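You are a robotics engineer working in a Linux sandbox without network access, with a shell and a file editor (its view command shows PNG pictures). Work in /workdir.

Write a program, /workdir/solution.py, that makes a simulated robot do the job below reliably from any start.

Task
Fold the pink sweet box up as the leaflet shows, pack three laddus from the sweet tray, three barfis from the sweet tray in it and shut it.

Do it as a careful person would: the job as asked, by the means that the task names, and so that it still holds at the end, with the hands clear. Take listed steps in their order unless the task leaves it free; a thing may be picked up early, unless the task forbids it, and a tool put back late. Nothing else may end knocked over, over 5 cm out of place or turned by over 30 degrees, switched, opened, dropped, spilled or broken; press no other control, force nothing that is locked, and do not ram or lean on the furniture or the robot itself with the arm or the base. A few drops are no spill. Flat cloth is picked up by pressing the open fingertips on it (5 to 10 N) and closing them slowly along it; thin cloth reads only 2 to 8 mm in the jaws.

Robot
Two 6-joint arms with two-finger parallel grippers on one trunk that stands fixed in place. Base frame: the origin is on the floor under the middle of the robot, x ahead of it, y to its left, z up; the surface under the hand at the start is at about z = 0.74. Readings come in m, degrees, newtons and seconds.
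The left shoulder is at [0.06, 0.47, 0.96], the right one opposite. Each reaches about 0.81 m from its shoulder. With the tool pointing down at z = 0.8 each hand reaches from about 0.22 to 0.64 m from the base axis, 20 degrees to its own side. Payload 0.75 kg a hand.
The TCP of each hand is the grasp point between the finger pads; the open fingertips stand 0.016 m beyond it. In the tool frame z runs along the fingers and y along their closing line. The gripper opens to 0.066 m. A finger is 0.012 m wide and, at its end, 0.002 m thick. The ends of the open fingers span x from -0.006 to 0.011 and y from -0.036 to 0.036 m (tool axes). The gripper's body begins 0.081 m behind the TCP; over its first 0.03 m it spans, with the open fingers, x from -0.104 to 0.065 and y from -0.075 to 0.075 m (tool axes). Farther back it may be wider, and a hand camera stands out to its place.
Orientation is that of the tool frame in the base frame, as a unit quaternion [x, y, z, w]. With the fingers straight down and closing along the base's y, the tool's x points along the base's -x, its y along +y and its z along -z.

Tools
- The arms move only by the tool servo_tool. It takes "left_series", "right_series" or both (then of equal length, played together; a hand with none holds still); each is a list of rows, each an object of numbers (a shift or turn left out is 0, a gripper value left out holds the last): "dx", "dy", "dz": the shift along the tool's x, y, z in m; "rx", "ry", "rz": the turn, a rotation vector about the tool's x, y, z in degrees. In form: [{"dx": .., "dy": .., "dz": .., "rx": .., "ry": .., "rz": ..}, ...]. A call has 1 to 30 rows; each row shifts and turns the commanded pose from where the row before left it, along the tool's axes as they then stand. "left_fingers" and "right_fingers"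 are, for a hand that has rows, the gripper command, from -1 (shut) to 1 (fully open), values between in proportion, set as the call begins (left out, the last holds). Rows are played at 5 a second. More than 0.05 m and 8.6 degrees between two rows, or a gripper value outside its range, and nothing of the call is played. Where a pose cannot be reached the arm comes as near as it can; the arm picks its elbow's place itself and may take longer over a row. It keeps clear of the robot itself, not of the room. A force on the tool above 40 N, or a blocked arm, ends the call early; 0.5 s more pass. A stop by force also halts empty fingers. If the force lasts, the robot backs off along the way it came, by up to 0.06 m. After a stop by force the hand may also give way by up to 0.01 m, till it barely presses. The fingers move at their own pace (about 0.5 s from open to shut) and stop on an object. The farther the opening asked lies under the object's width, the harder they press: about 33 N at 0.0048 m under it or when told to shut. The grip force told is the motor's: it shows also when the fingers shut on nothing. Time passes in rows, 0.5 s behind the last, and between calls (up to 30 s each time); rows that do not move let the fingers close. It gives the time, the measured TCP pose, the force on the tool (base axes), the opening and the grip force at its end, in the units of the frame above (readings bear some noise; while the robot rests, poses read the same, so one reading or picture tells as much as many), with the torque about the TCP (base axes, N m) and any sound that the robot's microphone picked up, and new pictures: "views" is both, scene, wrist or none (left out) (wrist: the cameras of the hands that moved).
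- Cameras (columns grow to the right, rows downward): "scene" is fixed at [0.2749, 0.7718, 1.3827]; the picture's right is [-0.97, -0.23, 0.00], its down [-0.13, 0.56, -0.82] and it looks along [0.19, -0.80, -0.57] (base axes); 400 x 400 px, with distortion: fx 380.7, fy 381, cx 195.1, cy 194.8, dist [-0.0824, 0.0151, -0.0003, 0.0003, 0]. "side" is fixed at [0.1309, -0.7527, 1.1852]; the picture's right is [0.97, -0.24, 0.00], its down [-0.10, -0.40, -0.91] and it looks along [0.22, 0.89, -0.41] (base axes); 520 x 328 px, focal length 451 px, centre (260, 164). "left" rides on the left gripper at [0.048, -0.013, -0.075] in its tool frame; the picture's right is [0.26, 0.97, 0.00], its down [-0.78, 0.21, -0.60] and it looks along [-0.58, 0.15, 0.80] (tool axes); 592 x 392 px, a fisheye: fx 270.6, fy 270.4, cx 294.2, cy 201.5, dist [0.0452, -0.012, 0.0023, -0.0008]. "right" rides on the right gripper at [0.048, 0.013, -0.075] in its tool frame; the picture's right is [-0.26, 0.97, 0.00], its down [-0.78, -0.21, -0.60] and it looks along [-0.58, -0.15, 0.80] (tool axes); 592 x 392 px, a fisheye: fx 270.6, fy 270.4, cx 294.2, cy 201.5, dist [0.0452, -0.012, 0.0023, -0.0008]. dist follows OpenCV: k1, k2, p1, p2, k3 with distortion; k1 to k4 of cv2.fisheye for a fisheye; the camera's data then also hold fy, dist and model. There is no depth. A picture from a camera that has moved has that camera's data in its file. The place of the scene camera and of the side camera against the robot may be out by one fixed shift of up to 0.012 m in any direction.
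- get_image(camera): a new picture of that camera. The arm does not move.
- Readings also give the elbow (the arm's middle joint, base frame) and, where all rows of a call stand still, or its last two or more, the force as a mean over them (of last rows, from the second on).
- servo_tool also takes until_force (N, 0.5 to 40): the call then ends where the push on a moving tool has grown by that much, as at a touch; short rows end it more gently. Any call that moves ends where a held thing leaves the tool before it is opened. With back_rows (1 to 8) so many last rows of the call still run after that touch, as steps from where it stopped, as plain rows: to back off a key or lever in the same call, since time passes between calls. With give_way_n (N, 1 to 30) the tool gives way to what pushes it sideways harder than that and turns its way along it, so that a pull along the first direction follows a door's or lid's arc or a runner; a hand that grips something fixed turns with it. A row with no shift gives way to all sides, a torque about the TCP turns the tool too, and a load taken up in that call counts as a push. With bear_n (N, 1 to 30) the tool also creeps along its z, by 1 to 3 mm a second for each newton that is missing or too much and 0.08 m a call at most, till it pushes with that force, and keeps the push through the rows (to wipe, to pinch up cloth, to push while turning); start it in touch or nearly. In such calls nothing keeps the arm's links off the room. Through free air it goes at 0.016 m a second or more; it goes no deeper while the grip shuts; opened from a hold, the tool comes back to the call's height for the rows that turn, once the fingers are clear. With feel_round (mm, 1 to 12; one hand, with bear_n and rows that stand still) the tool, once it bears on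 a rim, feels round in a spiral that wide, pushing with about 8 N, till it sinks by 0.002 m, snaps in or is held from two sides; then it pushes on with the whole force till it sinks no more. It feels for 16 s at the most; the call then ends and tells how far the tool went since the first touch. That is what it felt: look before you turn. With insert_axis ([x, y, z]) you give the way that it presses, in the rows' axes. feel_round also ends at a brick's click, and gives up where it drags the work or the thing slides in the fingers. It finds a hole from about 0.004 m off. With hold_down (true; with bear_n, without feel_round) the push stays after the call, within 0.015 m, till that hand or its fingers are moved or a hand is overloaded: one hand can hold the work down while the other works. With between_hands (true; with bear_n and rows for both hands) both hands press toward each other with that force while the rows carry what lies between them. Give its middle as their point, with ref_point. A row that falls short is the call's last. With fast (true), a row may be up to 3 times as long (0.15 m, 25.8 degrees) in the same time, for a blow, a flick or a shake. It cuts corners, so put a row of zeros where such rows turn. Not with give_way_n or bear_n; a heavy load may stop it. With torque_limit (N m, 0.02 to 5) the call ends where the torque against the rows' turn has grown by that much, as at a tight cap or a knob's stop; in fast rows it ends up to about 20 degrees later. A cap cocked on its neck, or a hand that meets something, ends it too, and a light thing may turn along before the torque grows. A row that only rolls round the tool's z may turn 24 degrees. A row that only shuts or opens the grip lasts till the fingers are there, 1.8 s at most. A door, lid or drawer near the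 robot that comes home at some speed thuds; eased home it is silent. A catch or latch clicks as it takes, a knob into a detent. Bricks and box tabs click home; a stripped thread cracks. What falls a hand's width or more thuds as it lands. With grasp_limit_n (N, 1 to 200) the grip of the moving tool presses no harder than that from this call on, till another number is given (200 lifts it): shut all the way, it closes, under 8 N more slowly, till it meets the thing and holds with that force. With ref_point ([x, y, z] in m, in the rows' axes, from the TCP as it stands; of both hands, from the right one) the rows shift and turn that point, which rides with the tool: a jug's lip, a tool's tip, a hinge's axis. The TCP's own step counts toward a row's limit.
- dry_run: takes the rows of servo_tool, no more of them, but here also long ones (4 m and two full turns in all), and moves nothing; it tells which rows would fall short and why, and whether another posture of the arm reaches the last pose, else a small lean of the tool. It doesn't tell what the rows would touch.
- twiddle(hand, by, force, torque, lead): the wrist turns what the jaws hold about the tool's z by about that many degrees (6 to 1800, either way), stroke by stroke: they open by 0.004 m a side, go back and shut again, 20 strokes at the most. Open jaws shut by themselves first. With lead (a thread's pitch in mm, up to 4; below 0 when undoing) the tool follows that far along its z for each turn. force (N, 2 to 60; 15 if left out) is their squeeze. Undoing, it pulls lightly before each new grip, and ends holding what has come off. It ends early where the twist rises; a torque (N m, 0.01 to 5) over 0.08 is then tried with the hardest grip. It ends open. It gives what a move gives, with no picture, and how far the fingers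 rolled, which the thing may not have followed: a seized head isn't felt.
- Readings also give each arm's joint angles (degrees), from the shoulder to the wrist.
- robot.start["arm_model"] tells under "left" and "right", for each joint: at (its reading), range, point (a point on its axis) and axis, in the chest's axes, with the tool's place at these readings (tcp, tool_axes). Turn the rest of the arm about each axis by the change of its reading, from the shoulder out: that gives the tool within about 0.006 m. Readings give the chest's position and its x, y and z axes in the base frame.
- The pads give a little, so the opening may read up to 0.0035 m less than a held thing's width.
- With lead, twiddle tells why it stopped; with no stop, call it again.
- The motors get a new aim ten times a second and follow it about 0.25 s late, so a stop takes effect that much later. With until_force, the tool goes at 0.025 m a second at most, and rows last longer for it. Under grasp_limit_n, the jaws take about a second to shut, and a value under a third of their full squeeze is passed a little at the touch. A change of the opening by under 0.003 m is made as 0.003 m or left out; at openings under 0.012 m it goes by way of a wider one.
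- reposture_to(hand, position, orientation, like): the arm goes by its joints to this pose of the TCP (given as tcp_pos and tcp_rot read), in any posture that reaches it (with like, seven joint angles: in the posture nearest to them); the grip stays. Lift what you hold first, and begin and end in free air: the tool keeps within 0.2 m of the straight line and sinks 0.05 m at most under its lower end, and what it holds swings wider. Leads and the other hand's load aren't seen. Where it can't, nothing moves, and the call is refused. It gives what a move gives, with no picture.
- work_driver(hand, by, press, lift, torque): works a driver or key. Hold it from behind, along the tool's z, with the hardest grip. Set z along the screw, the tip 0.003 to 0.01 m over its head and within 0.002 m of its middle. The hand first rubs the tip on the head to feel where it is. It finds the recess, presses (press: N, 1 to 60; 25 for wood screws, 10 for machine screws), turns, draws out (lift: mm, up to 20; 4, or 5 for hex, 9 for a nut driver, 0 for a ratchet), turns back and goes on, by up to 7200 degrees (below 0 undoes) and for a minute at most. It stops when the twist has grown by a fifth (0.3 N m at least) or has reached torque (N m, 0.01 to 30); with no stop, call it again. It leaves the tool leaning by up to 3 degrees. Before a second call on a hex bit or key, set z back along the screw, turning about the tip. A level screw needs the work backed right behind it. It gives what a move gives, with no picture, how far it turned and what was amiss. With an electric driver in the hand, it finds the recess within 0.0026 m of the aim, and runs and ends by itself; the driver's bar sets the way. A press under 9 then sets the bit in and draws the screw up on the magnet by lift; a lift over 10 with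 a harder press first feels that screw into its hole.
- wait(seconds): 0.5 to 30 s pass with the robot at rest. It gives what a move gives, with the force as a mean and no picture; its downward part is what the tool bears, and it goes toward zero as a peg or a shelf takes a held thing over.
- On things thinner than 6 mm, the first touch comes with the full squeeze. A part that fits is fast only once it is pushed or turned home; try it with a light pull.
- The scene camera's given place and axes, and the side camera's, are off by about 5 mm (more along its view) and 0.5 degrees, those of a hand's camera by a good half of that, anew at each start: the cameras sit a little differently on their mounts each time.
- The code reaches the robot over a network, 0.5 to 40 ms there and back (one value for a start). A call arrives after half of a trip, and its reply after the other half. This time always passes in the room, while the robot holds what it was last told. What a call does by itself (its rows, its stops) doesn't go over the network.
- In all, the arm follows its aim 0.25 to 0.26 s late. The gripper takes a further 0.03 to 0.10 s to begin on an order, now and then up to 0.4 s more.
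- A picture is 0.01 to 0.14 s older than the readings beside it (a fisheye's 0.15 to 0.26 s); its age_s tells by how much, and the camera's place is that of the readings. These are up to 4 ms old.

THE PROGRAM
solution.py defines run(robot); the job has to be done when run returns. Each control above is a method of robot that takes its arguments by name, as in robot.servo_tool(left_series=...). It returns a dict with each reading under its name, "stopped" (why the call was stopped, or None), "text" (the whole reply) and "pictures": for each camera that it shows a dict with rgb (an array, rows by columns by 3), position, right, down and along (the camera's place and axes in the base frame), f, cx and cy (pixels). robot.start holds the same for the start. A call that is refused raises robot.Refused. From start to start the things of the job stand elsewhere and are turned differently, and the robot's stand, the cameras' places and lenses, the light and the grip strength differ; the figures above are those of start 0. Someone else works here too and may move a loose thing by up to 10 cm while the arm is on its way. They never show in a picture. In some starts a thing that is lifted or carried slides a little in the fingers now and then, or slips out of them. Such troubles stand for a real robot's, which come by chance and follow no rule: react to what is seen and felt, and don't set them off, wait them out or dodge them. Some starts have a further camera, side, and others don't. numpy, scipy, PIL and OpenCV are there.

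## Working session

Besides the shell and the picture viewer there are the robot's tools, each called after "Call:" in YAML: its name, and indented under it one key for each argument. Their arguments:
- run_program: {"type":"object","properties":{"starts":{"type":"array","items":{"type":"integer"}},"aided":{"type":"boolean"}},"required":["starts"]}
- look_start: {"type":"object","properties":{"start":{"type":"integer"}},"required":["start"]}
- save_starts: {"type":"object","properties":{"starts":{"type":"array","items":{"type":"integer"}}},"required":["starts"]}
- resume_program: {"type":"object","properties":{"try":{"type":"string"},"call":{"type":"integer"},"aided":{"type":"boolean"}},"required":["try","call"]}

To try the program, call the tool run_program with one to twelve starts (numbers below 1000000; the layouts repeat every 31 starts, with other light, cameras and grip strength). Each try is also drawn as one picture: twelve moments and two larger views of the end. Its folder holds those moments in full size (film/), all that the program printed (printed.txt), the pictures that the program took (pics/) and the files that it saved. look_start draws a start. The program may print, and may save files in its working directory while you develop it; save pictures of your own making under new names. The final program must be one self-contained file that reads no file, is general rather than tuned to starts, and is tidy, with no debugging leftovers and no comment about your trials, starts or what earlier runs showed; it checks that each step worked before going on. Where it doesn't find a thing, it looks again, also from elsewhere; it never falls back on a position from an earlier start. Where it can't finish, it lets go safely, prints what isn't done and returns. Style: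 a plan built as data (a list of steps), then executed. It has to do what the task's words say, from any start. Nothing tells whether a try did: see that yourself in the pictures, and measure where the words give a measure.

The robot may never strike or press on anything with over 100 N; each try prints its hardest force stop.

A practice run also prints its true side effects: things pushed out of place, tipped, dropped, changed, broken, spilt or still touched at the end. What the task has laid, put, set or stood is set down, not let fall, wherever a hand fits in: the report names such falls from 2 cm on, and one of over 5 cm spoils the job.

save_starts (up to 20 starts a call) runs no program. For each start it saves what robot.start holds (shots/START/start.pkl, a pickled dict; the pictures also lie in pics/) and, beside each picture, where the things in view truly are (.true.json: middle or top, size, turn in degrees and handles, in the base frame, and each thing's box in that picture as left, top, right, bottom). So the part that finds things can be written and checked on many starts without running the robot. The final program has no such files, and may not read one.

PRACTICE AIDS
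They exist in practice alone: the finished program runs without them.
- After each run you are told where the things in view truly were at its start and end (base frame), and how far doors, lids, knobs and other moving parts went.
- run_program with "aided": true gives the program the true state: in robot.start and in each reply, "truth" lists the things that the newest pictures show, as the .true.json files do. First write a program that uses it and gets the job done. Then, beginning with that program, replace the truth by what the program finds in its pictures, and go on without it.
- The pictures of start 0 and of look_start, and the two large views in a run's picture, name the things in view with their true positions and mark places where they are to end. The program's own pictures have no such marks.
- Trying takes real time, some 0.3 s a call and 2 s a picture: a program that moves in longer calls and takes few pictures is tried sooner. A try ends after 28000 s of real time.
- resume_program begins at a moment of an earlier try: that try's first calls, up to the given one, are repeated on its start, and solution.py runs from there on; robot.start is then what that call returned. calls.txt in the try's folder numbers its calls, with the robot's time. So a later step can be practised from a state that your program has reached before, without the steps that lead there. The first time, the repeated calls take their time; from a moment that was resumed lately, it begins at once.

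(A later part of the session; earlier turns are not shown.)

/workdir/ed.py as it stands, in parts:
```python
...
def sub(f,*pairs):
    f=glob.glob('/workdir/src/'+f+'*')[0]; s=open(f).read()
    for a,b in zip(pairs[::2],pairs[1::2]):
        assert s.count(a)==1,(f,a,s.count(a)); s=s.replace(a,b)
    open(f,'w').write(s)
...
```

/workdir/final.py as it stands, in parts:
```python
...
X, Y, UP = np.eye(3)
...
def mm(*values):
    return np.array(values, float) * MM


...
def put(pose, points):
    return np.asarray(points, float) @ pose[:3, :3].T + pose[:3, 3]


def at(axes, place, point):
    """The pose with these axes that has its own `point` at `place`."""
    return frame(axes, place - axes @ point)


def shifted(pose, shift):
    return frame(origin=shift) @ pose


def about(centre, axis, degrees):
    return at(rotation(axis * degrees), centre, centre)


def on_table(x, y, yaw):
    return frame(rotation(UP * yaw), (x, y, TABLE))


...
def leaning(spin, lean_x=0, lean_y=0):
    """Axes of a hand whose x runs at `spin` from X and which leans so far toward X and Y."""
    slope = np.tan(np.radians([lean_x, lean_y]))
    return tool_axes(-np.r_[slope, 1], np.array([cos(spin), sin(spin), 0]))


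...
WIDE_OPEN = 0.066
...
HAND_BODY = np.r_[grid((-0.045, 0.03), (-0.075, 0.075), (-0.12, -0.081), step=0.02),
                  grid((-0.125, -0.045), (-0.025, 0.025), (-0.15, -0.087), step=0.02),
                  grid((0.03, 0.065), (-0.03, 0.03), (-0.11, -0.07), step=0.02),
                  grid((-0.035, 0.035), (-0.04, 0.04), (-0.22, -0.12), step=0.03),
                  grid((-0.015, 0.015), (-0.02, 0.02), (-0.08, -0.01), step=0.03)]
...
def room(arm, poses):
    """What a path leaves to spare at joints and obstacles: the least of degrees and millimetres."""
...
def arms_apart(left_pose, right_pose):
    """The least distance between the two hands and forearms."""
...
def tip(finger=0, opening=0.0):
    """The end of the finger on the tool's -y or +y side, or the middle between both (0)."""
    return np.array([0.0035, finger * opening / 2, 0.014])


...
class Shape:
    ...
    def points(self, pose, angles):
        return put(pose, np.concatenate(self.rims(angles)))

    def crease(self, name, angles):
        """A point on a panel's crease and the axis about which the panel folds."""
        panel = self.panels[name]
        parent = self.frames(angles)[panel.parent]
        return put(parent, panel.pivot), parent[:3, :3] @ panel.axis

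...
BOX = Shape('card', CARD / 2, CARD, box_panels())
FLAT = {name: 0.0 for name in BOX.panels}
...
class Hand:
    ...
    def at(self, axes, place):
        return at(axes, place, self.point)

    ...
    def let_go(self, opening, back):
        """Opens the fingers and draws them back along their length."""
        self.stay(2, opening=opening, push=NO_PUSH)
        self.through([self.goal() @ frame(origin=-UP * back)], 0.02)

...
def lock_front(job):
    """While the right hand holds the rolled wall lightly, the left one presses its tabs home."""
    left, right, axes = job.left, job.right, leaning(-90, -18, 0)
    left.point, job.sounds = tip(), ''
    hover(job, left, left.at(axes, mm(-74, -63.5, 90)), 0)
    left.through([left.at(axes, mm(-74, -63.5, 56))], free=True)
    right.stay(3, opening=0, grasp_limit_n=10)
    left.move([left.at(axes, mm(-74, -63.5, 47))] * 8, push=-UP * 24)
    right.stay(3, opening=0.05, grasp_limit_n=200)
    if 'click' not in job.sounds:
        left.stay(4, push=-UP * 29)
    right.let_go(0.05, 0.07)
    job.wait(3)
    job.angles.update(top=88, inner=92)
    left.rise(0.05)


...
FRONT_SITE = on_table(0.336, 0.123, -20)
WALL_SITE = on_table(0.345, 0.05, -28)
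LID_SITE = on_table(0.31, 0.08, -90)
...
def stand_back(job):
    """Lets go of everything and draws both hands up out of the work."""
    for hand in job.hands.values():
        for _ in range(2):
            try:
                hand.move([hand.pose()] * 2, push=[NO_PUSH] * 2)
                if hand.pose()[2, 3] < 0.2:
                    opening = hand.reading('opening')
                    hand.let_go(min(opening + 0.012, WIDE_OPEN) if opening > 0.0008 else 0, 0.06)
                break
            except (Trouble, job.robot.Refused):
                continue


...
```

```bash
cd /workdir && cut -c1-220 runs/064_start0/log.txt | head -50; cat src/b_arm.py; sed -n 115,132p src/a_geometry.py; cat x1.py | head -40
```

```text
207 508s check>inspect>watch>renew  
208 509s check>inspect>watch>renew  
209 510s check>inspect>watch L3 e-1.3,0.0,-1.7 F-2,-0,-0 o65.9/0 R3 e-1.2,-0.6,-1.6 F-0,2,-1 o65.9/0  
   fit_box (344,131,-23.9) err 1.4,5.4,0.1 m477 s0.86 fr 48/? top 44/43.7 in 46/63.8 1.4s
=== 12 fold up the front wall and roll it in @209
210 514s fold_front>roll_front>take_wall>hover>swing L13 e-1.2,0.8,-0.6 F0,-1,2 o37.7/0  feL85 fr52 
    sight_box (343,129,-24.2) moved -1.2,-2.2,-0.3 err 0.3,3.2,-0.2 m57 s0.90
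211 517s fold_front>roll_front>take_wall L8 e-1.4,0.4,0.5 F-2,1,1 o37.7/0  
212 518s fold_front>roll_front>take_wall>grip L3 e-0.6,0.7,0.6 F-2,-0,2 o1.9/33 [342,126,742,-24] sL92 feL89 
213 519s fold_front>roll_front L2 e-0.3,0.9,0.3 F-1,1,18 o1.9/33 [342,126,741,-24] 
214 522s fold_front>roll_front>raise_curled_front>hover>swing R10 e-0.9,0.5,-2.4 F1,-2,1 o65.9/0  
    sight_box (345,134,-24.1) moved 2.2,4.9,0.1 err 3.4,8.1,-0.1 m144 s0.87
215 523s fold_front>roll_front>raise_curled_front>hover R3 e-0.9,0.3,-0.8 F0,-4,0 o65.9/0  
216 524s fold_front>roll_front>raise_curled_front R6 e1.9,-0.6,0.1 F-1,-3,1 o65.9/0  sR83 
217 526s fold_front>roll_front>raise_curled_front R6 e3.7,-5.6,-5.1 F2,-7,0 o65.9/0 [344,128,741,-23] in62 top42 fr88 feR91 
218 527s fold_front>roll_front>raise_curled_front R1 e6.3,-4.1,-4.8 F0,-8,-1 o52.5/2 [347,131,742,-21] fr91 feR94 
219 528s fold_front>roll_front R3 e7.4,-1.8,-3.5 F1,-1,4 o41.1/2 [349,134,741,-20] in76 fr87 feR89 
220 529s fold_front>roll_front R2 e6.2,-1.2,-1.4 F0,-4,5 o38.1/0 [349,133,741,-21] in86 
221 531s fold_front>roll_front R2 e5.7,-1.1,-1.8 F-1,-0,2 o32.9/1 [348,133,741,-21] in94 top47 sR85 {'stopped': 'stopped in row 2 (right hand): the held thing left the tool; the commanded pose is now the measured one'}
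222 532s fold_front>roll_front>renew [348,132,741,-21] in92 top49 
223 533s fold_front>roll_front>renew  top51 
224 534s fold_front>roll_front R2 e4.9,-2.9,-6.1 F-1,-3,4 o26.6/1  in101 fr88 top58 sR87 
225 535s fold_front>roll_front R1 e3.8,-4.3,-8.7 F-1,-3,2 o22.9/0 [348,131,741,-22] in104 top63 
226 536s fold_front>roll_front R5 e-0.5,-6.4,-13.1 F-1,-0,-1 o8.1/33 [344,128,742,-24] fr90 in112 top68 sR88 
227 537s fold_front>roll_front>let_go L2 e-0.1,1.5,1.0 F-0,0,-2 o24.8/0 [344,127,742,-24] beL68 
228 538s fold_front>roll_front>let_go L3 e-1.7,1.4,0.4 F0,0,-2 o24.8/0  
229 541s fold_front R10 e-3.7,-0.0,-1.1 F-0,2,2 o8.1/33 [341,51,742,-26] 
230 544s fold_front>lock_front>hover>swing L12 e0.1,0.2,0.9 F-1,2,0 o0.0/26 [342,50,742,-26] beR76 
    sight_box (340,50,-26.3) moved -4.7,0.5,1.7 err -1.7,0.5,-0.3 m115 s0.58
231 545s fold_front>lock_front>hover L3 e-0.2,0.8,0.6 F-2,2,0 o0.0/26 [342,49,741,-26] 
232 546s fold_front>lock_front L4 e-0.2,-1.1,0.8 F1,-0,1 o0.0/26  
233 548s fold_front>lock_front R3 e-2.3,-1.7,-1.1 F0,6,4 o8.5/11 [342,49,742,-26] 
234 550s fold_front>lock_front L8 e0.6,-0.6,5.8 F0,1,26 o0.0/26  in110 top70 {'left hand out of reach, approa': "row 8 (row 8: the arm would meet the robot's body; short by 0.003 m and 0.0 degrees)"}
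!! TROUBLE a pose is out of reach fold_front>lock_front
235 551s stand_back>renew [342,48,742,-26] 
236 551s stand_back>renew [342,48,742,-27] 
237 552s stand_back L2 e-0.1,-0.2,0.5 F0,0,2 o0.0/26  
238 553s stand_back>let_go L2 e0.0,-0.1,0.6 F-1,1,1 o0.0/26  
239 554s stand_back>let_go L3 e0.6,0.1,-0.8 F3,-3,-0 o0.0/26  
240 555s stand_back R2 e0.2,-0.4,-0.3 F0,4,0 o8.5/11 [342,47,742,-27] 
241 562s stand_back>let_go R2 e0.0,-2.3,0.2 F0,1,-0 o27.4/4 [337,38,742,-27] in97 fr88 top56 sL88 
242 563s stand_back>let_go R3 e-0.2,-2.7,-4.2 F-0,0,-2 o19.2/2 [359,30,783,-27,t10] in108 top58 {'stopped': 'stopped in row 3 (right hand): the held thing left the tool; the commanded pose is now the measured one'}
243 564s stand_back>let_go>renew [359,30,784,-27,t10] 
244 564s stand_back>let_go>renew [359,31,785,-27,t10] 
245 568s inspect>watch L18 e-0.2,0.2,0.3 F3,0,0 o65.9/0 R18 e-1.1,-1.2,-2.1 F2,2,-1 o65.9/0 [357,30,742,-28] in66 top43 fr52 feR83 feL85 sR83 
   fit_box (349,16,-28.5) err -8.3,-13.8,-0.5 m284 s0.56 0.1s
246 570s check>inspect>watch L3 e-1.5,-1.1,0.8 F3,-0,0 o65.9/0 R3 e-0.5,-0.5,-1.0 F-0,2,-1 o65.9/0  
   fit_box (358,33,-28.5) err 1.4,2.9,-0.5 m523 s0.91 fr 51/51.9 top 44/43.2 in 67/66.5 1.3s
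END 246 570s cpu 4 {'fr': 52, 'top': 43, 'in': 66, 'feL': 85, 'sL': 88, 'feR': 83, 'sR': 83, 'beL': 68, 'wL': 0, 'bk': 0, 'lid': 0, 'beR': 76, 'tk': 0, 'wR': 0}
# -------------------------------------------------------------------------------------- the arms

SHOULDER = {'left': np.array([0.06, 0.47, 0.96]), 'right': np.array([0.06, -0.47, 0.96])}
JOINT_AXES = (UP, Y, Y, UP, Y, UP)
LINKS = np.array([[0, 0, 0], [0.0595, 0, 0.3], [0, 0, 0.2], [0, 0, 0.1], [0, 0, 0.105],
                  [0, 0, 0.095]])
UPPER_ARM, FOREARM, HAND = np.hypot(0.0595, 0.3), 0.3, 0.2
ELBOW_SET = np.arctan2(0.0595, 0.3)
JOINT_LOW = np.radians([-170, -102, 26, -167, 15, -167])
JOINT_HIGH = np.radians([170, 68, 175, 167, 116, 167])
DEAD_BAND = np.radians([0.05, 0.72, 0.40, 0.18, 0.2, 0.18])
STIFFNESS = np.array([68, 350, 380, 60, 90, 10.0])
SAG_PER_TORQUE = np.radians([0, 0.17, 0.08, 0.65, 0.8, 0])
LINK_MASSES = np.array([0, 0.8, 0.35, 0.4, 0.1, 0.7])
WIDE_OPEN = 0.066

# What the hands keep clear of: the robot's platform and the leaflet that leans at the far side.
PLATFORM_EDGE, PLATFORM_TOP = 0.18, 0.835
LEAFLET_FOOT, LEAFLET_LEAN = 0.625, 20
HAND_BODY = np.r_[grid((-0.045, 0.03), (-0.075, 0.075), (-0.12, -0.081), step=0.02),
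                  grid((-0.125, -0.045), (-0.025, 0.025), (-0.15, -0.087), step=0.02),
                  grid((0.03, 0.065), (-0.03, 0.03), (-0.11, -0.07), step=0.02),
                  grid((-0.035, 0.035), (-0.04, 0.04), (-0.22, -0.12), step=0.03),
                  grid((-0.015, 0.015), (-0.02, 0.02), (-0.08, -0.01), step=0.03)]


def chain(arm, joints):
    """The tool's pose, and each joint's axis and place."""
    axes, place, joint_axes, places = np.eye(3), SHOULDER[arm], [], []
    for axis, link, angle in zip(JOINT_AXES, LINKS, np.degrees(joints)):
        joint_axes.append(axes @ axis)
        places.append(place)
        axes = axes @ rotation(axis * angle)
        place = place + axes @ link
    return frame(axes, place), np.array(joint_axes), np.array(places)


def tool_pose(arm, joints):
    return chain(arm, joints)[0]


def joints_for(arm, pose):
    wrist = pose[:3, 3] - HAND * pose[:3, 2] - SHOULDER[arm]
    waist = np.arctan2(wrist[1], wrist[0])
    bend = np.arccos(np.clip((wrist @ wrist - UPPER_ARM ** 2 - FOREARM ** 2)
                             / (2 * UPPER_ARM * FOREARM), -1, 1))
    shoulder = (np.arctan2(length(wrist[:2]), wrist[2]) - ELBOW_SET
                - np.arctan2(FOREARM * np.sin(bend), UPPER_ARM + FOREARM * np.cos(bend)))
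    elbow = bend + ELBOW_SET
    forearm = rotation(UP * np.degrees(waist)) @ rotation(Y * np.degrees(shoulder + elbow))
    rest = forearm.T @ pose[:3, :3]
    return np.array([waist, shoulder, elbow, np.arctan2(rest[1, 2], rest[0, 2]),
                     np.arccos(np.clip(rest[2, 2], -1, 1)), np.arctan2(rest[2, 1], -rest[2, 0])])


def sag(arm, joints):
    """How far the joints give under the arm's own weight."""
    pose, axes, places = chain(arm, joints)
    middles = np.r_[(places[:-1] + places[1:]) / 2, [put(pose, [-0.01, 0, -0.11])]]
    weights = np.outer(LINK_MASSES, -9.81 * UP)
    torques = [np.cross(middles[j:] - places[j], weights[j:]).sum(0) @ axes[j] for j in range(6)]
    return SAG_PER_TORQUE * torques


def joint_path(arm, start, end):
    """Tool poses, a row apart, on the straight way between two postures."""
    count = 1
    while True:
        poses = [tool_pose(arm, joints) for joints in np.linspace(start, end, count + 1)]
        steps = np.array([gap(*pair) for pair in zip(poses, poses[1:])])
        excess = max(length(steps[:, :3]).max() / 0.035, length(steps[:, 3:]).max() / 7.5,
                     np.degrees(np.abs(end - start).max()) / count / 12)
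        if excess <= 1:
            return poses[1:]
        count = int(np.ceil(count * excess))


def room(arm, poses):
    """What a path leaves to spare at joints and obstacles: the least of degrees and millimetres."""
    joints = np.array([joints_for(arm, pose) for pose in poses])
    jump = np.abs(np.diff(joints, axis=0)).max(initial=0)
    x, _, z = np.concatenate([put(pose, HAND_BODY) for pose in poses]).T
    platform = np.maximum(x - PLATFORM_EDGE, z - PLATFORM_TOP).min()
    leaflet = ((LEAFLET_FOOT - x) * cos(LEAFLET_LEAN) + (z - TABLE) * sin(LEAFLET_LEAN)).min()
    spare = min((joints - JOINT_LOW).min(), (JOINT_HIGH - joints).min(), np.pi / 2 - jump)
    return min(np.degrees(spare), min(platform, leaflet) / MM - 12)


def arms_apart(left_pose, right_pose):
    """The least distance between the two hands and forearms."""
    clouds = []
    for arm, pose in (('left', left_pose), ('right', right_pose)):
        places = chain(arm, joints_for(arm, pose))[2]
        forearm = np.linspace(places[2], places[4], 12)[:, None] + 0.035 * np.r_[np.eye(3), -np.eye(3)]
        clouds.append(np.r_[put(pose, HAND_BODY), forearm.reshape(-1, 3)])
    return cKDTree(clouds[0]).query(clouds[1])[0].min()


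def tip(finger=0, opening=0.0):
    """The end of the finger on the tool's -y or +y side, or the middle between both (0)."""
    return np.array([0.0035, finger * opening / 2, 0.014])


def low_corner(axes, finger=0, opening=0.0):
    """The point of a fingertip that meets a level surface first."""
    return tip(finger, opening) + X * np.clip(-30 * axes[2, 0], -1, 1) * 0.004


def finger_thickness(height):
    return 0.003 + 0.39 * height


def finger_surface(finger, opening):
    height = np.arange(0, 0.075, 0.002)
    edges = (-0.0015 - 0.40 * height, 0.0035 - 0.06 * height, 0.0085 + 0.28 * height)
    faces = (0 * height, finger_thickness(height))
    return np.concatenate([np.c_[x, finger * (opening / 2 + y), 0.014 - height]
                           for x, y in product(edges, faces)])


def tool_axes(z, x):
    z = unit(z)
    x = unit(x - z * (z @ x))
    return np.c_[x, np.cross(z, x), z]


def leaning(spin, lean_x=0, lean_y=0):
    """Axes of a hand whose x runs at `spin` from X and which leans so far toward X and Y."""
    slope = np.tan(np.radians([lean_x, lean_y]))
    return tool_axes(-np.r_[slope, 1], np.array([cos(spin), sin(spin), 0]))


def grid(*spans, step):
    """Points that fill a block; each span is (low, high)."""
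    ticks = [np.linspace(low, high, int((high - low) / step) + 2) for low, high in spans]
    return np.array(list(product(*ticks)))
from dev import *
def hook(job):
    h=job.right; h.point=tip(); W=FRONT_WALL_MIDDLE
    P=lambda z,l=0:h.at(leaning(180,0,l),mm(0,W,z))
    def tell(t): log('--',t,'z %.1f'%(put(h.pose(),tip())[2]*1e3),S.ang['front'],S.ang['top'],S.ang['inner'],job.sounds)
    h.stay(4,opening=0,grasp_limit_n=10); tell('light')
    for z in(24,20,16,12):
        h.move([P(z+2),P(z),P(z)],push=[-UP*20]*3,opening=0,grasp_limit_n=10); tell('drag %d'%z)
    h.stay(2,opening=.025,grasp_limit_n=200); tell('open')
    h.let_go(.025,.06); tell('up'); job.left.let_go(.025,.06); watch(job); tell('end')
```

```bash
cd /workdir && cat dry2.py dall.py ed.py
```

```text
"""offline: runs the plan kinematically on a layout and prints tight margins"""
import sys,tr,traceback
import final as F
from final import *
np.set_printoptions(suppress=True,precision=1,linewidth=200)
def tpose(th,n):
    b=[e for e in th if e['name']==n]
    return on_table(*b[0]['centre'][:2],b[0]['yaw']) if b else None
def tray_of(th):
    T=tpose(th,'sweet tray')
    if T is not None: return T
    l,b=[np.mean([e['centre'] for e in th if e['name']==n],0) for n in('laddu','barfi')]
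    return on_table(*(l+b)[:2]/2,np.degrees(np.arctan2(*(b-l)[1::-1])))
BODY=HAND_BODY[HAND_BODY[:,2]<-.0805]
FILL={n:(lambda G:G[p.outside(G)<1e-9])(grid(*zip(p.corners.min(0)[:2],p.corners.max(0)[:2]),(0,0),step=.005)[::2]) for n,p in BOX.panels.items()}
LOW=np.radians([-175,-104,22,-175,5,-175]); HIGH=np.radians([175,70,178,175,126,175])
LIM=dict(jump=8,q2=2,q3=3,q4=8,q5=10,q6=8,arms=20,plat=12,table=25,box=12,leaf=12,fing=6)
class Rb:
    class Refused(Exception): pass
STAT={}
def play(job,moves,free=False,look=False,holding=False,**k):
    m={}; low=lambda k,v:m.__setitem__(k,min(m.get(k,1e9),v)); fr=BOX.frames(job.angles)
    st=[f.name for f in traceback.extract_stack() if f.filename.endswith('final.py')]; tag='>'.join(st)
    cl=np.concatenate([put(job.box@fr[n],FILL[n]) for n in fr]); bx=cKDTree(cl)
    for h,mv in moves.items():
        if mv.opening is not None: h.w=mv.opening
        h.push=job.box[:3,:3]@h.pushes(mv)[-1]
    for i in range(max(len(v.path) for v in moves.values())):
        for h,mv in moves.items():
            q=joints_for(h.name,job.box@mv.path[min(i,len(mv.path)-1)]); low('jump',30-np.degrees(np.abs(q-h.aim).max())); h.aim=q
            for j in range(1,6): low('q%d'%(j+1),np.degrees(min(q[j]-LOW[j],HIGH[j]-q[j])))
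            T=tool_pose(h.name,q); b=put(T,BODY); f=put(T,np.r_[finger_surface(-1,h.w),finger_surface(1,h.w)][::3]); P=np.r_[b,f]
            low('plat',1e3*np.hypot(np.maximum(P[:,0]-.18,0),np.maximum(P[:,2]-.835,0)).min()); low('table',1e3*(b[:,2].min()-TABLE)); low('box',1e3*bx.query(b)[0].min())
            low('leaf',1e3*((.625-P[:,0])*.94+(P[:,2]-.74)*.34).min())
            if 'swing' in st or 'watch' in st: low('fing',1e3*min(bx.query(f)[0].min(),f[:,2].min()-TABLE))
        low('arms',1e3*arms_apart(*(tool_pose(h.name,h.aim) for h in job.hands.values())))
    job.calls+=1
    bad={k:round(v) for k,v in m.items() if v<LIM[k]}
    if bad: job.bad.append(' '.join(['  ',job.step,''.join(h.name[0] for h in moves),tag.replace('>move','').replace('>through',''),str(bad)]))
F.Job.play=play; F.Job.wait=lambda j,s:None
F.Hand.joints=lambda h:h.aim; F.Hand.check_hold=lambda *a:None; F.Hand.view=lambda h:h.job
_rd=F.Hand.reading; F.Hand.reading=lambda h,n:.035 if n=='opening' else _rd(h,n)
F.inspect=lambda job,r=None:F.watch(job); F.sight_box=lambda *a:None
F.fit_tray=lambda job,g:job.T if g is None else g
F.fit_edges=lambda v,s,p,*a:Fit(p,{},0,0,100,1); F.fit_camera=lambda *a:Fit(0,{},0,0,0,1)
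def find_sweets(job,kind):
    S=[Sweet(kind,job.tray@frame(rotation(UP*5*(y//75)),mm(-37.5 if kind=='laddu' else 37.5,y,4))) for y in(-75,0,75)]
    n=job.n[kind]; S.sort(key=lambda one:length(gap(one.pose,job.box)[:2]))
    return S[n:]+[Sweet(kind,job.box@frame(origin=np.r_[s,0])) for s in SLOTS[kind][:n]]
F.find_sweets=find_sweets; F.fit_sweet=lambda job,k,p:(min(find_sweets(job,k),key=lambda s:length(s.pose[:3,3]-p)),1)
def survey(job):
    F.watch(job)
    for h in job.hands.values():
        c=job.calls; F.sight_blank(job,h,0); job.info.append('%s%d'%(h.name[0],job.calls-c-1))
def dry(s,skip=lambda i,st:False,jit=None):
    rb=Rb(); rb.start=tr.start(s); job=Job(rb); th=tr.truth(s); job.box=tpose(th,'pink sweet box'); job.T=tray_of(th); job.calls=0; job.bad=[]; job.info=[]; job.n=dict(laddu=0,barfi=0)
    for h in job.hands.values(): h.w=.066
    for i,st in enumerate(PLAN):
        job.step='%d'%i
        if skip(i,st): continue
        try:
            if st.site is not None:
                c=job.calls; bring(job,st.site)
                if job.calls>c: job.info.append('bring%d:%d'%(i,job.calls-c))
                if jit is not None: job.box=shifted(st.site@frame(rotation(UP*jit[2])),(jit[0],jit[1],0))
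            (survey if st.action is F.survey else st.action)(job,*st.arguments)
            if st.action is pack: job.n[st.arguments[0]]+=1
            if st.action is not F.survey: st.check(job)
            else: F.watch(job)
        except Trouble as e: job.bad.append('   TROUBLE %s %s'%(st.name,e))
    print(s,job.calls,*job.info); print('\n'.join(job.bad)) if job.bad else 0
    return job
if __name__=='__main__': dry(int(sys.argv[1]))
from dry2 import *
from multiprocessing import Pool
import io,contextlib
def one(s):
    b=io.StringIO()
    with contextlib.redirect_stdout(b): dry(s,lambda i,st: 3<=i<=15 and False)
    return b.getvalue()
if __name__=='__main__':
    S=[int(a) for a in sys.argv[1:]] or range(31)
    with Pool(2) as p:
        for o in p.imap(one,S):
            print('\n'.join(l for l in o.split('\n') if l and not any(k in l for k in ("16 l bring>shift_box>take_wall {'plat': 10}","16 l bring>shift_box {'box'","16 lr bring>watch {'fing'","22 l shut_lid {'box'"))),flush=True)
import glob
def sub(f,*pairs):
    f=glob.glob('/workdir/src/'+f+'*')[0]; s=open(f).read()
    for a,b in zip(pairs[::2],pairs[1::2]):
        assert s.count(a)==1,(f,a,s.count(a)); s=s.replace(a,b)
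    open(f,'w').write(s)
def redef(f,name,new):
    """replaces a top-level def"""
    import re
    f=glob.glob('/workdir/src/'+f+'*')[0]; s=open(f).read()
    m=re.search(r'^def %s\(.*?(?=^\S|\Z)'%name,s,re.S|re.M); assert m,name
    body=m.group(0); tail=body[len(body.rstrip('\n')):]
    open(f,'w').write(s[:m.start()]+new.strip('\n')+(tail if new.strip() else '')+s[m.end():])
```

```bash
cd /workdir && python - <<'E'
from ed import *
sub('j',"WALL_SITE = on_table(0.345, 0.05, -28)","WALL_SITE = on_table(0.37, 0.05, -28)")
sub('j',"""                    hand.let_go(min(opening + 0.012, WIDE_OPEN) if opening > 0.0008 else 0, 0.06)""",
"""                    hand.let_go(np.clip(opening + 0.012, 0.05, WIDE_OPEN) if opening > 0.0008 else 0, 0.06)""")
E
./build; sed -i 's/^F.Job.play=play; F.Job.wait=lambda j,s:None/F.Job.play=play; F.Job.wait=lambda j,s:None; F.Hand.pose=F.Hand.goal/' dry2.py; time python dry2.py 0
```

```text
0 331 l5 r5 bring2:10 l5 r5 bring11:7 bring14:7 bring15:7
   13 l crease_back>take_wall>hover>swing {'arms': 18}
   14 l bring>shift_box>take_wall>hover>swing {'arms': 18}
   15 l bring>shift_box>take_wall {'plat': 10}
   15 l bring>shift_box {'box': 1}
   15 lr bring>watch {'fing': 2}
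   21 l shut_lid {'box': 1}
real	0m7.146s
user	0m7.222s
sys	0m0.068s
```

```bash
cd /workdir && ./stub "tries=1,stop=15,load='058_start0/state_183.pkl',n=206,pre=lambda j:dev.ROLLED(j)"
```

```text
(no output)
```

Call:
resume_program:
  try: "058_start0"
  call: 206
  aided: true

```text
start 0: the program ran to its end; ended at 563 s after 38 calls; force stops 0; side effects: none; picture: runs/065_start0/film.png
truly, at the start (base frame, m): pink sweet box middle [0.381, 0.105, 0.741], turned -58.0 degrees; laddu middle [0.314, -0.228, 0.76], turned -97.0 degrees; pink sweet box inside top [0.383, 0.106, 0.743], turned -58.0 degrees; laddu middle [0.464, -0.22, 0.76], turned -177.0 degrees; laddu middle [0.389, -0.224, 0.76], turned -137.0 degrees; barfi middle [0.46, -0.144, 0.754], turned 89.0 degrees; barfi middle [0.385, -0.148, 0.754], turned 94.0 degrees; barfi middle [0.31, -0.152, 0.754], turned 99.0 degrees; sweet tray middle [0.387, -0.186, 0.747], turned 93.0 degrees; pink sweet box front wall middle [0.304, 0.056, 0.741], turned to -0.0 degrees (shut 90.0, open 0.0); pink sweet box wall top middle [0.282, 0.043, 0.741], turned to -0.0 degrees (shut 90.0, open 0.0); pink sweet box inner wall middle [0.26, 0.029, 0.741], turned to 0.0 degrees (shut 90.0, open 0.0); pink sweet box left front ear middle [0.241, 0.152, 0.741], turned to -0.0 degrees (shut 90.0, open 0.0); pink sweet box left side middle [0.321, 0.202, 0.741], turned to 0.0 degrees (shut 90.0, open 0.0); pink sweet box right front ear middle [0.362, -0.041, 0.741], turned to -0.0 degrees (shut 90.0, open 0.0); pink sweet box right side middle [0.442, 0.008, 0.741], turned to 0.0 degrees (shut 90.0, open 0.0)
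truly, at the end (base frame, m): pink sweet box middle [0.369, 0.054, 0.742], turned -24.0 degrees; laddu middle [0.312, -0.226, 0.76], turned -98.0 degrees; pink sweet box inside top [0.37, 0.055, 0.743], turned -24.0 degrees; laddu middle [0.462, -0.222, 0.76], turned -179.0 degrees; laddu middle [0.387, -0.224, 0.76], turned -138.0 degrees; barfi middle [0.46, -0.146, 0.754], turned 88.0 degrees; barfi middle [0.385, -0.148, 0.754], turned 93.0 degrees; barfi middle [0.31, -0.15, 0.754], turned 98.0 degrees; pink sweet box inner wall middle [0.338, -0.014, 0.79], turned to 66.8 degrees (shut 90.0, open 0.0); pink sweet box wall top middle [0.329, -0.034, 0.78], turned to 43.5 degrees (shut 90.0, open 0.0); pink sweet box front wall middle [0.335, -0.022, 0.759], turned to 52.0 degrees (shut 90.0, open 0.0); pink sweet box left back ear middle [0.335, 0.151, 0.767], turned to 70.1 degrees (shut 90.0, open 0.0); pink sweet box left lid wing middle [0.349, 0.262, 0.742], turned to 0.2 degrees (shut 90.0, open 0.0); pink sweet box right front ear middle [0.401, -0.037, 0.767], turned to 82.4 degrees (shut 90.0, open 0.0); pink sweet box left front ear middle [0.281, 0.019, 0.767], turned to 84.5 degrees (shut 90.0, open 0.0); sweet tray middle [0.386, -0.186, 0.747], turned 92.0 degrees
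truly, parts that move: pink sweet box front wall turns from 90 (shut) to 0 (open) degrees: -0 at the start, -0 to 90.5 on the way, 52 at the end; pink sweet box wall top turns from 90 (shut) to 0 (open) degrees: -0 at the start, -0 to 69.3 on the way, 43.5 at the end; pink sweet box inner wall turns from 90 (shut) to 0 (open) degrees: 0 at the start, 0 to 113 on the way, 66.8 at the end; pink sweet box left front ear turns from 90 (shut) to 0 (open) degrees: -0 at the start, -0 to 90.7 on the way, 84.5 at the end; pink sweet box left side turns from 90 (shut) to 0 (open) degrees: 0 at the start, 0 to 92 on the way, 82.6 at the end; pink sweet box right front ear turns from 90 (shut) to 0 (open) degrees: -0 at the start, -0 to 94.4 on the way, 82.4 at the end; pink sweet box right side turns from 90 (shut) to 0 (open) degrees: 0 at the start, 0 to 88.3 on the way, 82.8 at the end; pink sweet box left back ear turns from 90 (shut) to 0 (open) degrees: 73.3 at the start, 70.1 to 73.3 on the way, 70.1 at the end
Could not fold up the front wall and roll it in: a pose is out of reach.
Not done: fold up the front wall and roll it in; fold up the back wall; fold the lid's flaps; pack laddu number 1; pack laddu number 2; pack laddu number 3; pack barfi number 1; pack barfi number 2; pack barfi number 3; shut the box; put the tray back
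```

```bash
cd /workdir && cut -c1-240 runs/065_start0/log.txt | tail -24
```

```text
226 537s fold_front>roll_front R5 e0.2,-6.7,-13.3 F-0,0,-1 o8.1/33 [343,128,742,-25] fr90 in113 top67 
227 538s fold_front>roll_front>let_go L2 e-0.6,1.2,0.4 F-0,-1,-2 o24.8/0 [343,127,742,-25] beL70 
228 539s fold_front>roll_front>let_go L3 e-2.0,0.7,1.0 F0,-0,-1 o24.8/0  
229 542s fold_front R11 e-5.4,0.7,-0.9 F-0,3,6 o8.1/33 [362,54,742,-25] 
230 544s fold_front>lock_front>hover>swing L11 e-1.1,-0.4,1.1 F-3,2,1 o0.0/26 [363,53,741,-26] beR76 
    sight_box (361,54,-25.9) moved -8.5,4.3,2.1 err -1.5,1.3,0.1 m109 s0.59
231 546s fold_front>lock_front>hover L3 e0.5,1.5,0.4 F2,-2,-1 o0.0/25  
232 547s fold_front>lock_front L4 e0.8,-0.6,0.4 F1,1,1 o0.0/26  
233 548s fold_front>lock_front R3 e-5.0,-0.7,-0.9 F-1,1,7 o8.5/11 [363,52,742,-26] 
234 550s fold_front>lock_front L8 e0.4,-0.4,6.0 F0,0,26 o0.0/26  in111 top69 {'left hand out of reach, approa': "row 8 (row 8: the arm would meet the robot's body; short by 0.003 m and 0.0 degrees)"}
!! TROUBLE a pose is out of reach fold_front>lock_front
235 551s stand_back>renew  
236 552s stand_back>renew  
237 553s stand_back L2 e0.3,-0.2,0.7 F1,-0,0 o0.0/26  
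238 554s stand_back>let_go L2 e0.4,-0.2,0.9 F1,-1,0 o0.0/26  
239 555s stand_back>let_go L3 e-0.2,-0.3,-1.2 F2,-3,-2 o0.0/26  
240 556s stand_back R2 e-0.0,-0.1,0.0 F1,3,-1 o8.5/11  
241 557s stand_back>let_go R2 e-0.6,-1.2,1.6 F0,-1,0 o50.3/0 [364,53,742,-26] fr56 in67 top44 feR83 feL85 sR83 sL83 
242 558s stand_back>let_go R3 e-0.5,-1.7,-2.1 F-0,0,-2 o50.3/0 [369,54,742,-24] fr52 
243 562s inspect>watch L18 e-0.9,-0.6,-0.2 F3,0,-1 o65.9/0 R18 e-1.0,0.0,-0.8 F2,2,0 o65.9/0  
   fit_box (362,40,-24.5) err -7.3,-13.6,-0.5 m320 s0.62 0.1s
244 564s check>inspect>watch L3 e-1.1,-0.6,-0.2 F3,0,0 o65.9/0 R3 e-1.0,-0.1,-0.7 F0,1,-1 o65.9/0  
   fit_box (370,58,-24.5) err 1.0,3.9,-0.5 m470 s0.89 fr 46/52.0 top 42/43.5 in 51/66.8 1.2s
END 244 564s cpu 4 {'fr': 52, 'top': 44, 'in': 67, 'feL': 84, 'sL': 83, 'feR': 82, 'sR': 83, 'beL': 70, 'wL': 0, 'bk': 0, 'lid': 0, 'beR': 76, 'tk': 0, 'wR': 0}
```

```bash
cd /workdir && grep -rhoa "would meet[^;)]*" runs/*/log.txt runs/*/printed.txt runs/*/calls.txt 2>/dev/null | sort | uniq -c; grep -la "would meet" runs/*/*.txt | head -20; ls runs/065_start0 runs/065_start0/film
```

```text
      4 would meet the other arm
      6 would meet the robot's body
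runs/023_start0/log.txt
runs/024_start0/log.txt
runs/063_start0/log.txt
runs/064_start0/log.txt
runs/065_start0/log.txt
runs/065_start0:
calls.txt
film
film.png
log.txt
pics
printed.txt
solution.py
state_209.pkl
vision.pkl

runs/065_start0/film:
00_504s.png
01_504s.png
02_533s.png
03_533s.png
04_533s.png
05_533s.png
06_562s.png
07_562s.png
08_562s.png
09_562s.png
10_563s.png
11_563s.png
```

```bash
cd /workdir && grep -a -B1 "would meet" runs/023_start0/log.txt runs/024_start0/log.txt runs/063_start0/log.txt | cut -c1-400; tail -12 runs/065_start0/calls.txt | cut -c1-600
```

```text
runs/023_start0/log.txt-97 wait 8 314,-28,742,-86 
runs/023_start0/log.txt:98 l back e3.1,31.5,-3.3|13.5 F-2,7,-0 o0.0 25.5 314,-28,742,-86 bearL=9 sideL=97 {'left hand out of reach, a': 'row 3 (row 3: the arm would meet the other arm; short by 0.004 m and 1.0 degrees)'}
runs/023_start0/log.txt:99 l rise e-7.9,7.8,-47.7|3.8 F6,-0,-13 o0.0 26.0 313,-29,742,-86 bearL=3 sideL=91 {'left hand out of reach, a': 'row 3 (row 3: the arm would meet the other arm; short by 0.009 m and 0.0 degrees)'}
runs/023_start0/log.txt-100 r ease e14.4,4.5,28.6|3.6 F-3,-7,1 o0.0 25.9 313,-29,742,-86 bearL=2 sideL=86 
runs/023_start0/log.txt:101 r rise e22.4,6.4,-34.0|5.4 F-3,-7,3 o0.0 25.6 313,-29,742,-86 sideL=84 {'right hand out of reach, ': 'row 1 (row 1: the arm would meet the other arm; short by 0.028 m and 1.0 degrees)'}
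runs/023_start0/log.txt:102 r park e58.2,274.4,-126.7|25.3 F-3,-8,4 o0.0 25.8 313,-29,742,-86  {'right hand out of reach, ': 'row 1 (row 1: the arm would meet the other arm; short by 0.035 m and 2.0 degrees)'}
--
runs/024_start0/log.txt-6 l carry e-0.1,2.1,-1.4|2.7 F-1,11,20 o0.0 26.4 r carry e3.5,-4.3,0.9|2.1 F6,-2,13 o0.0 24.1 354,92,741,-81  
runs/024_start0/log.txt:7 l carry e8.5,16.0,-1.8|2.8 F-3,13,21 o0.0 25.4 r carry e15.2,-17.2,0.6|2.5 F1,-17,26 o0.0 24.2 353,93,741,-82  {'right hand out of reach, ': "row 3 (row 3: the arm would meet the robot's body; short by 0.004 m and 0.0 degrees)"}
runs/024_start0/log.txt:8 l carry e16.4,22.5,-1.4|3.0 F2,15,25 o0.0 25.9 r carry e22.5,-31.0,0.6|2.5 F2,-12,24 o0.0 24.1 351,93,741,-84  {'right hand out of reach, ': "row 1 (row 1: the arm would meet the robot's body; short by 0.037 m and 2.0 degrees)"}
runs/024_start0/log.txt:9 l ease e-3.4,-6.6,0.5|1.0 F-1,0,4 o0.0 25.9 r ease e-3.3,1.6,0.1|0.4 F-2,-2,5 o0.0 24.7 349,93,742,-85  {'stopped': 'stopped in row 2 (left hand): the arm was blocked (hand on something outside); the commanded pose is now the measured one', 'right hand out of reach, ': "row 1 (row 1: the arm would meet the robot's body; short by 0.023 m and 2.0 degrees)", 'stopped in row 
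--
runs/063_start0/log.txt-234 561s fold_front R30 e215.5,943.7,-10.6 F9,14,-2 o15.5/33 [281,-110,745,-57,t1] in116 top63 
runs/063_start0/log.txt:235 562s fold_front R30 e215.3,943.0,-10.5 F8,15,-0 o15.5/33 [280,-111,745,-57,t1] {'right hand out of reach, appro': "row 1 (row 1: the arm would meet the robot's body; short by 0.007 m and 0.0 degrees)"}
233 548.1 s servo_tool
234 550.3 s servo_tool
235 551.0 s reposture_to
236 551.8 s reposture_to
237 552.7 s servo_tool
238 553.7 s servo_tool
239 554.8 s servo_tool
240 555.7 s servo_tool
241 556.9 s servo_tool
242 558.0 s servo_tool
243 562.1 s servo_tool
244 563.5 s servo_tool
```

```bash
cd /workdir && cat > d6.py <<'E'
from final import *
def ev(site,spin,lx,ly,rl=22,px=-74):
    L=site@at(leaning(spin,lx,ly),mm(px,-63.5,50),tip()); R=site@at(leaning(180,rl),mm(15,-65.6,7),tip())
    Lc=shifted(L,-UP*.04); P=put(Lc,HAND_BODY)
    plat=np.hypot(np.maximum(P[:,0]-.18,0),np.maximum(P[:,2]-.835,0)).min()
    held=at(leaning(180),mm(0,-65.6,22),tip()); c,a=BOX.crease('back',FLAT)
    tipr=room('left',[site@about(c,a,-t)@held for t in np.linspace(0,94,11)])
    far=BOX.points(site,{**FLAT,'left side':90,'right side':90})[:,0].max()
    return np.round([plat*1e3,arms_apart(L,R)*1e3,arms_apart(Lc,R)*1e3,room('left',[L]),room('right',[R]),tipr,far*1e3])
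print('plat apart apartc roomL roomR tip far')
for x,y,yaw in ((.363,.053,-26),(.39,.05,-28),(.40,.05,-20),(.38,.05,-40),(.36,.05,-50),(.345,.05,-65),(.335,.05,-90)):
    for sp,lx,ly in ((-90,-18,0),(-90,-14,0),(-90,-12,12),(-90,-8,18),(-110,-14,8),(-70,-14,8)):
        print((x,y,yaw),(sp,lx,ly),ev(on_table(x,y,yaw),sp,lx,ly))
E
python d6.py
```

```text
plat apart apartc roomL roomR tip far
(0.363, 0.053, -26) (-90, -18, 0) [  0.  41.  27.  10.  11.  15. 573.]
(0.363, 0.053, -26) (-90, -14, 0) [  0.  33.  19.  17.  11.  15. 573.]
(0.363, 0.053, -26) (-90, -12, 12) [  1.  26.  11.  16.  11.  15. 573.]
(0.363, 0.053, -26) (-90, -8, 18) [ 11.  20.   8.  18.  11.  15. 573.]
(0.363, 0.053, -26) (-110, -14, 8) [  4.  23.  12.  14.  11.  15. 573.]
(0.363, 0.053, -26) (-70, -14, 8) [  0.  29.  15.  11.  11.  15. 573.]
(0.39, 0.05, -28) (-90, -18, 0) [  8.  41.  27.  10.   8.  10. 605.]
(0.39, 0.05, -28) (-90, -14, 0) [ 16.  33.  19.  17.   8.  10. 605.]
(0.39, 0.05, -28) (-90, -12, 12) [ 29.  26.  11.  19.   8.  10. 605.]
(0.39, 0.05, -28) (-90, -8, 18) [ 39.  20.   8.  21.   8.  10. 605.]
(0.39, 0.05, -28) (-110, -14, 8) [ 30.  23.  12.  20.   8.  10. 605.]
(0.39, 0.05, -28) (-70, -14, 8) [ 23.  29.  15.  18.   8.  10. 605.]
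(0.4, 0.05, -20) (-90, -18, 0) [ 19.  41.  27.  13.   0.   7. 593.]
(0.4, 0.05, -20) (-90, -14, 0) [ 26.  33.  19.  18.   0.   7. 593.]
(0.4, 0.05, -20) (-90, -12, 12) [ 38.  26.  11.  21.   0.   7. 593.]
(0.4, 0.05, -20) (-90, -8, 18) [ 47.  20.   8.  21.   0.   7. 593.]
(0.4, 0.05, -20) (-110, -14, 8) [ 36.  23.  12.  23.   0.   7. 593.]
(0.4, 0.05, -20) (-70, -14, 8) [ 36.  29.  15.  11.   0.   7. 593.]
(0.38, 0.05, -40) (-90, -18, 0) [  4.  41.  27.  10.  14.   0. 618.]
(0.38, 0.05, -40) (-90, -14, 0) [ 12.  33.  19.  17.  14.   0. 618.]
(0.38, 0.05, -40) (-90, -12, 12) [ 26.  26.  11.  19.  14.   0. 618.]
(0.38, 0.05, -40) (-90, -8, 18) [ 38.  20.   8.  24.  14.   0. 618.]
(0.38, 0.05, -40) (-110, -14, 8) [ 26.  23.  12.  17.  14.   0. 618.]
(0.38, 0.05, -40) (-70, -14, 8) [ 14.  29.  15.  17.  14.   0. 618.]
(0.36, 0.05, -50) (-90, -18, 0) [  0.  41.  27.  10.  20.  -9. 622.]
(0.36, 0.05, -50) (-90, -14, 0) [  2.  33.  19.  17.  20.  -9. 622.]
(0.36, 0.05, -50) (-90, -12, 12) [ 18.  26.  11.  19.  20.  -9. 622.]
(0.36, 0.05, -50) (-90, -8, 18) [ 30.  20.   8.  26.  20.  -9. 622.]
(0.36, 0.05, -50) (-110, -14, 8) [ 12.  23.  12.  16.  20.  -9. 622.]
(0.36, 0.05, -50) (-70, -14, 8) [  1.  29.  15.  16.  20.  -9. 622.]
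(0.345, 0.05, -65) (-90, -18, 0) [  0.  41.  27.   8.  24. -20. 630.]
(0.345, 0.05, -65) (-90, -14, 0) [  0.  33.  19.  15.  24. -20. 630.]
(0.345, 0.05, -65) (-90, -12, 12) [ 16.  26.  11.  22.  24. -20. 630.]
(0.345, 0.05, -65) (-90, -8, 18) [ 29.  20.   8.  31.  24. -20. 630.]
(0.345, 0.05, -65) (-110, -14, 8) [ 14.  23.  12.  17.  24. -20. 630.]
(0.345, 0.05, -65) (-70, -14, 8) [  7.  29.  15.  17.  24. -20. 630.]
(0.335, 0.05, -90) (-90, -18, 0) [ 30.  41.  27.  13.   2. -28. 616.]
(0.335, 0.05, -90) (-90, -14, 0) [ 30.  33.  19.  17.   2. -28. 616.]
(0.335, 0.05, -90) (-90, -12, 12) [ 48.  26.  11.  32.   2. -28. 616.]
(0.335, 0.05, -90) (-90, -8, 18) [ 59.  20.   8.  38.   2. -28. 616.]
(0.335, 0.05, -90) (-110, -14, 8) [ 36.  23.  12.  26.   2. -28. 616.]
(0.335, 0.05, -90) (-70, -14, 8) [ 36.  29.  15.  25.   2. -28. 616.]
```

```bash
cd /workdir && python - <<'E'
from ed import *
sub('j',"WALL_SITE = on_table(0.37, 0.05, -28)","WALL_SITE = on_table(0.39, 0.05, -26)")
sub('h',"leaning(-90, -18, 0)","leaning(-90, -16, 8)")
E
./stub "tries=1,stop=15,load='058_start0/state_183.pkl',n=206,pre=lambda j:dev.ROLLED(j)"
```

```text
(no output)
```

Call:
resume_program:
  try: "058_start0"
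  call: 206
  aided: true

```text
start 0: the program ran to its end; ended at 615 s after 63 calls; force stops 1, the hardest at 41 N; side effects: none; picture: runs/066_start0/film.png
truly, at the start (base frame, m): pink sweet box middle [0.381, 0.105, 0.741], turned -58.0 degrees; laddu middle [0.314, -0.228, 0.76], turned -97.0 degrees; pink sweet box inside top [0.383, 0.106, 0.743], turned -58.0 degrees; laddu middle [0.464, -0.22, 0.76], turned -177.0 degrees; laddu middle [0.389, -0.224, 0.76], turned -137.0 degrees; barfi middle [0.46, -0.144, 0.754], turned 89.0 degrees; barfi middle [0.385, -0.148, 0.754], turned 94.0 degrees; barfi middle [0.31, -0.152, 0.754], turned 99.0 degrees; sweet tray middle [0.387, -0.186, 0.747], turned 93.0 degrees; pink sweet box front wall middle [0.304, 0.056, 0.741], turned to -0.0 degrees (shut 90.0, open 0.0); pink sweet box wall top middle [0.282, 0.043, 0.741], turned to -0.0 degrees (shut 90.0, open 0.0); pink sweet box inner wall middle [0.26, 0.029, 0.741], turned to 0.0 degrees (shut 90.0, open 0.0); pink sweet box left front ear middle [0.241, 0.152, 0.741], turned to -0.0 degrees (shut 90.0, open 0.0); pink sweet box left side middle [0.321, 0.202, 0.741], turned to 0.0 degrees (shut 90.0, open 0.0); pink sweet box right front ear middle [0.362, -0.041, 0.741], turned to -0.0 degrees (shut 90.0, open 0.0); pink sweet box right side middle [0.442, 0.008, 0.741], turned to 0.0 degrees (shut 90.0, open 0.0)
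truly, at the end (base frame, m): pink sweet box middle [0.406, 0.086, 0.741], turned -26.0 degrees; laddu middle [0.312, -0.226, 0.76], turned -98.0 degrees; pink sweet box inside top [0.407, 0.088, 0.743], turned -26.0 degrees; laddu middle [0.462, -0.222, 0.76], turned -179.0 degrees; laddu middle [0.387, -0.224, 0.76], turned -138.0 degrees; barfi middle [0.46, -0.146, 0.754], turned 88.0 degrees; barfi middle [0.385, -0.148, 0.754], turned 93.0 degrees; barfi middle [0.31, -0.15, 0.754], turned 98.0 degrees; pink sweet box left lid wing middle [0.389, 0.285, 0.779], turned to 0.3 degrees (shut 90.0, open 0.0); pink sweet box left back ear middle [0.378, 0.18, 0.764], turned to 75.8 degrees (shut 90.0, open 0.0); pink sweet box wall top middle [0.377, 0.027, 0.787], turned to 81.0 degrees (shut 90.0, open 0.0); pink sweet box left side middle [0.324, 0.127, 0.764], turned to 88.8 degrees (shut 90.0, open 0.0); pink sweet box front wall middle [0.375, 0.024, 0.764], turned to 89.4 degrees (shut 90.0, open 0.0); pink sweet box inner wall middle [0.378, 0.03, 0.765], turned to 98.0 degrees (shut 90.0, open 0.0); pink sweet box lid flap middle [0.511, 0.298, 0.823], turned to 0.2 degrees (shut 90.0, open 0.0); pink sweet box lid middle [0.481, 0.236, 0.778], turned to 31.6 degrees (shut 90.0, open 0.0)
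truly, parts that move: pink sweet box front wall turns from 90 (shut) to 0 (open) degrees: -0 at the start, -0 to 90.6 on the way, 89.4 at the end; pink sweet box wall top turns from 90 (shut) to 0 (open) degrees: -0 at the start, -0 to 94.2 on the way, 81 at the end; pink sweet box inner wall turns from 90 (shut) to 0 (open) degrees: 0 at the start, 0 to 112.2 on the way, 98 at the end; pink sweet box left front ear turns from 90 (shut) to 0 (open) degrees: -0 at the start, -0 to 90.5 on the way, 89.6 at the end; pink sweet box left side turns from 90 (shut) to 0 (open) degrees: 0 at the start, 0 to 92 on the way, 88.8 at the end; pink sweet box right front ear turns from 90 (shut) to 0 (open) degrees: -0 at the start, -0 to 94 on the way, 89.8 at the end; pink sweet box right side turns from 90 (shut) to 0 (open) degrees: 0 at the start, 0 to 89.7 on the way, 88.9 at the end; pink sweet box left back ear turns from 90 (shut) to 0 (open) degrees: 73.3 at the start, 72.8 to 75.8 on the way, 75.8 at the end
Could not fold up the back wall: stopped in row 21 (left hand): the force on the tool passed its limit at 41 N (the readings are from after the stop); the commanded pose is now the measured one.
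Not done: fold up the back wall; fold the lid's flaps; pack laddu number 1; pack laddu number 2; pack laddu number 3; pack barfi number 1; pack barfi number 2; pack barfi number 3; shut the box; put the tray back
```

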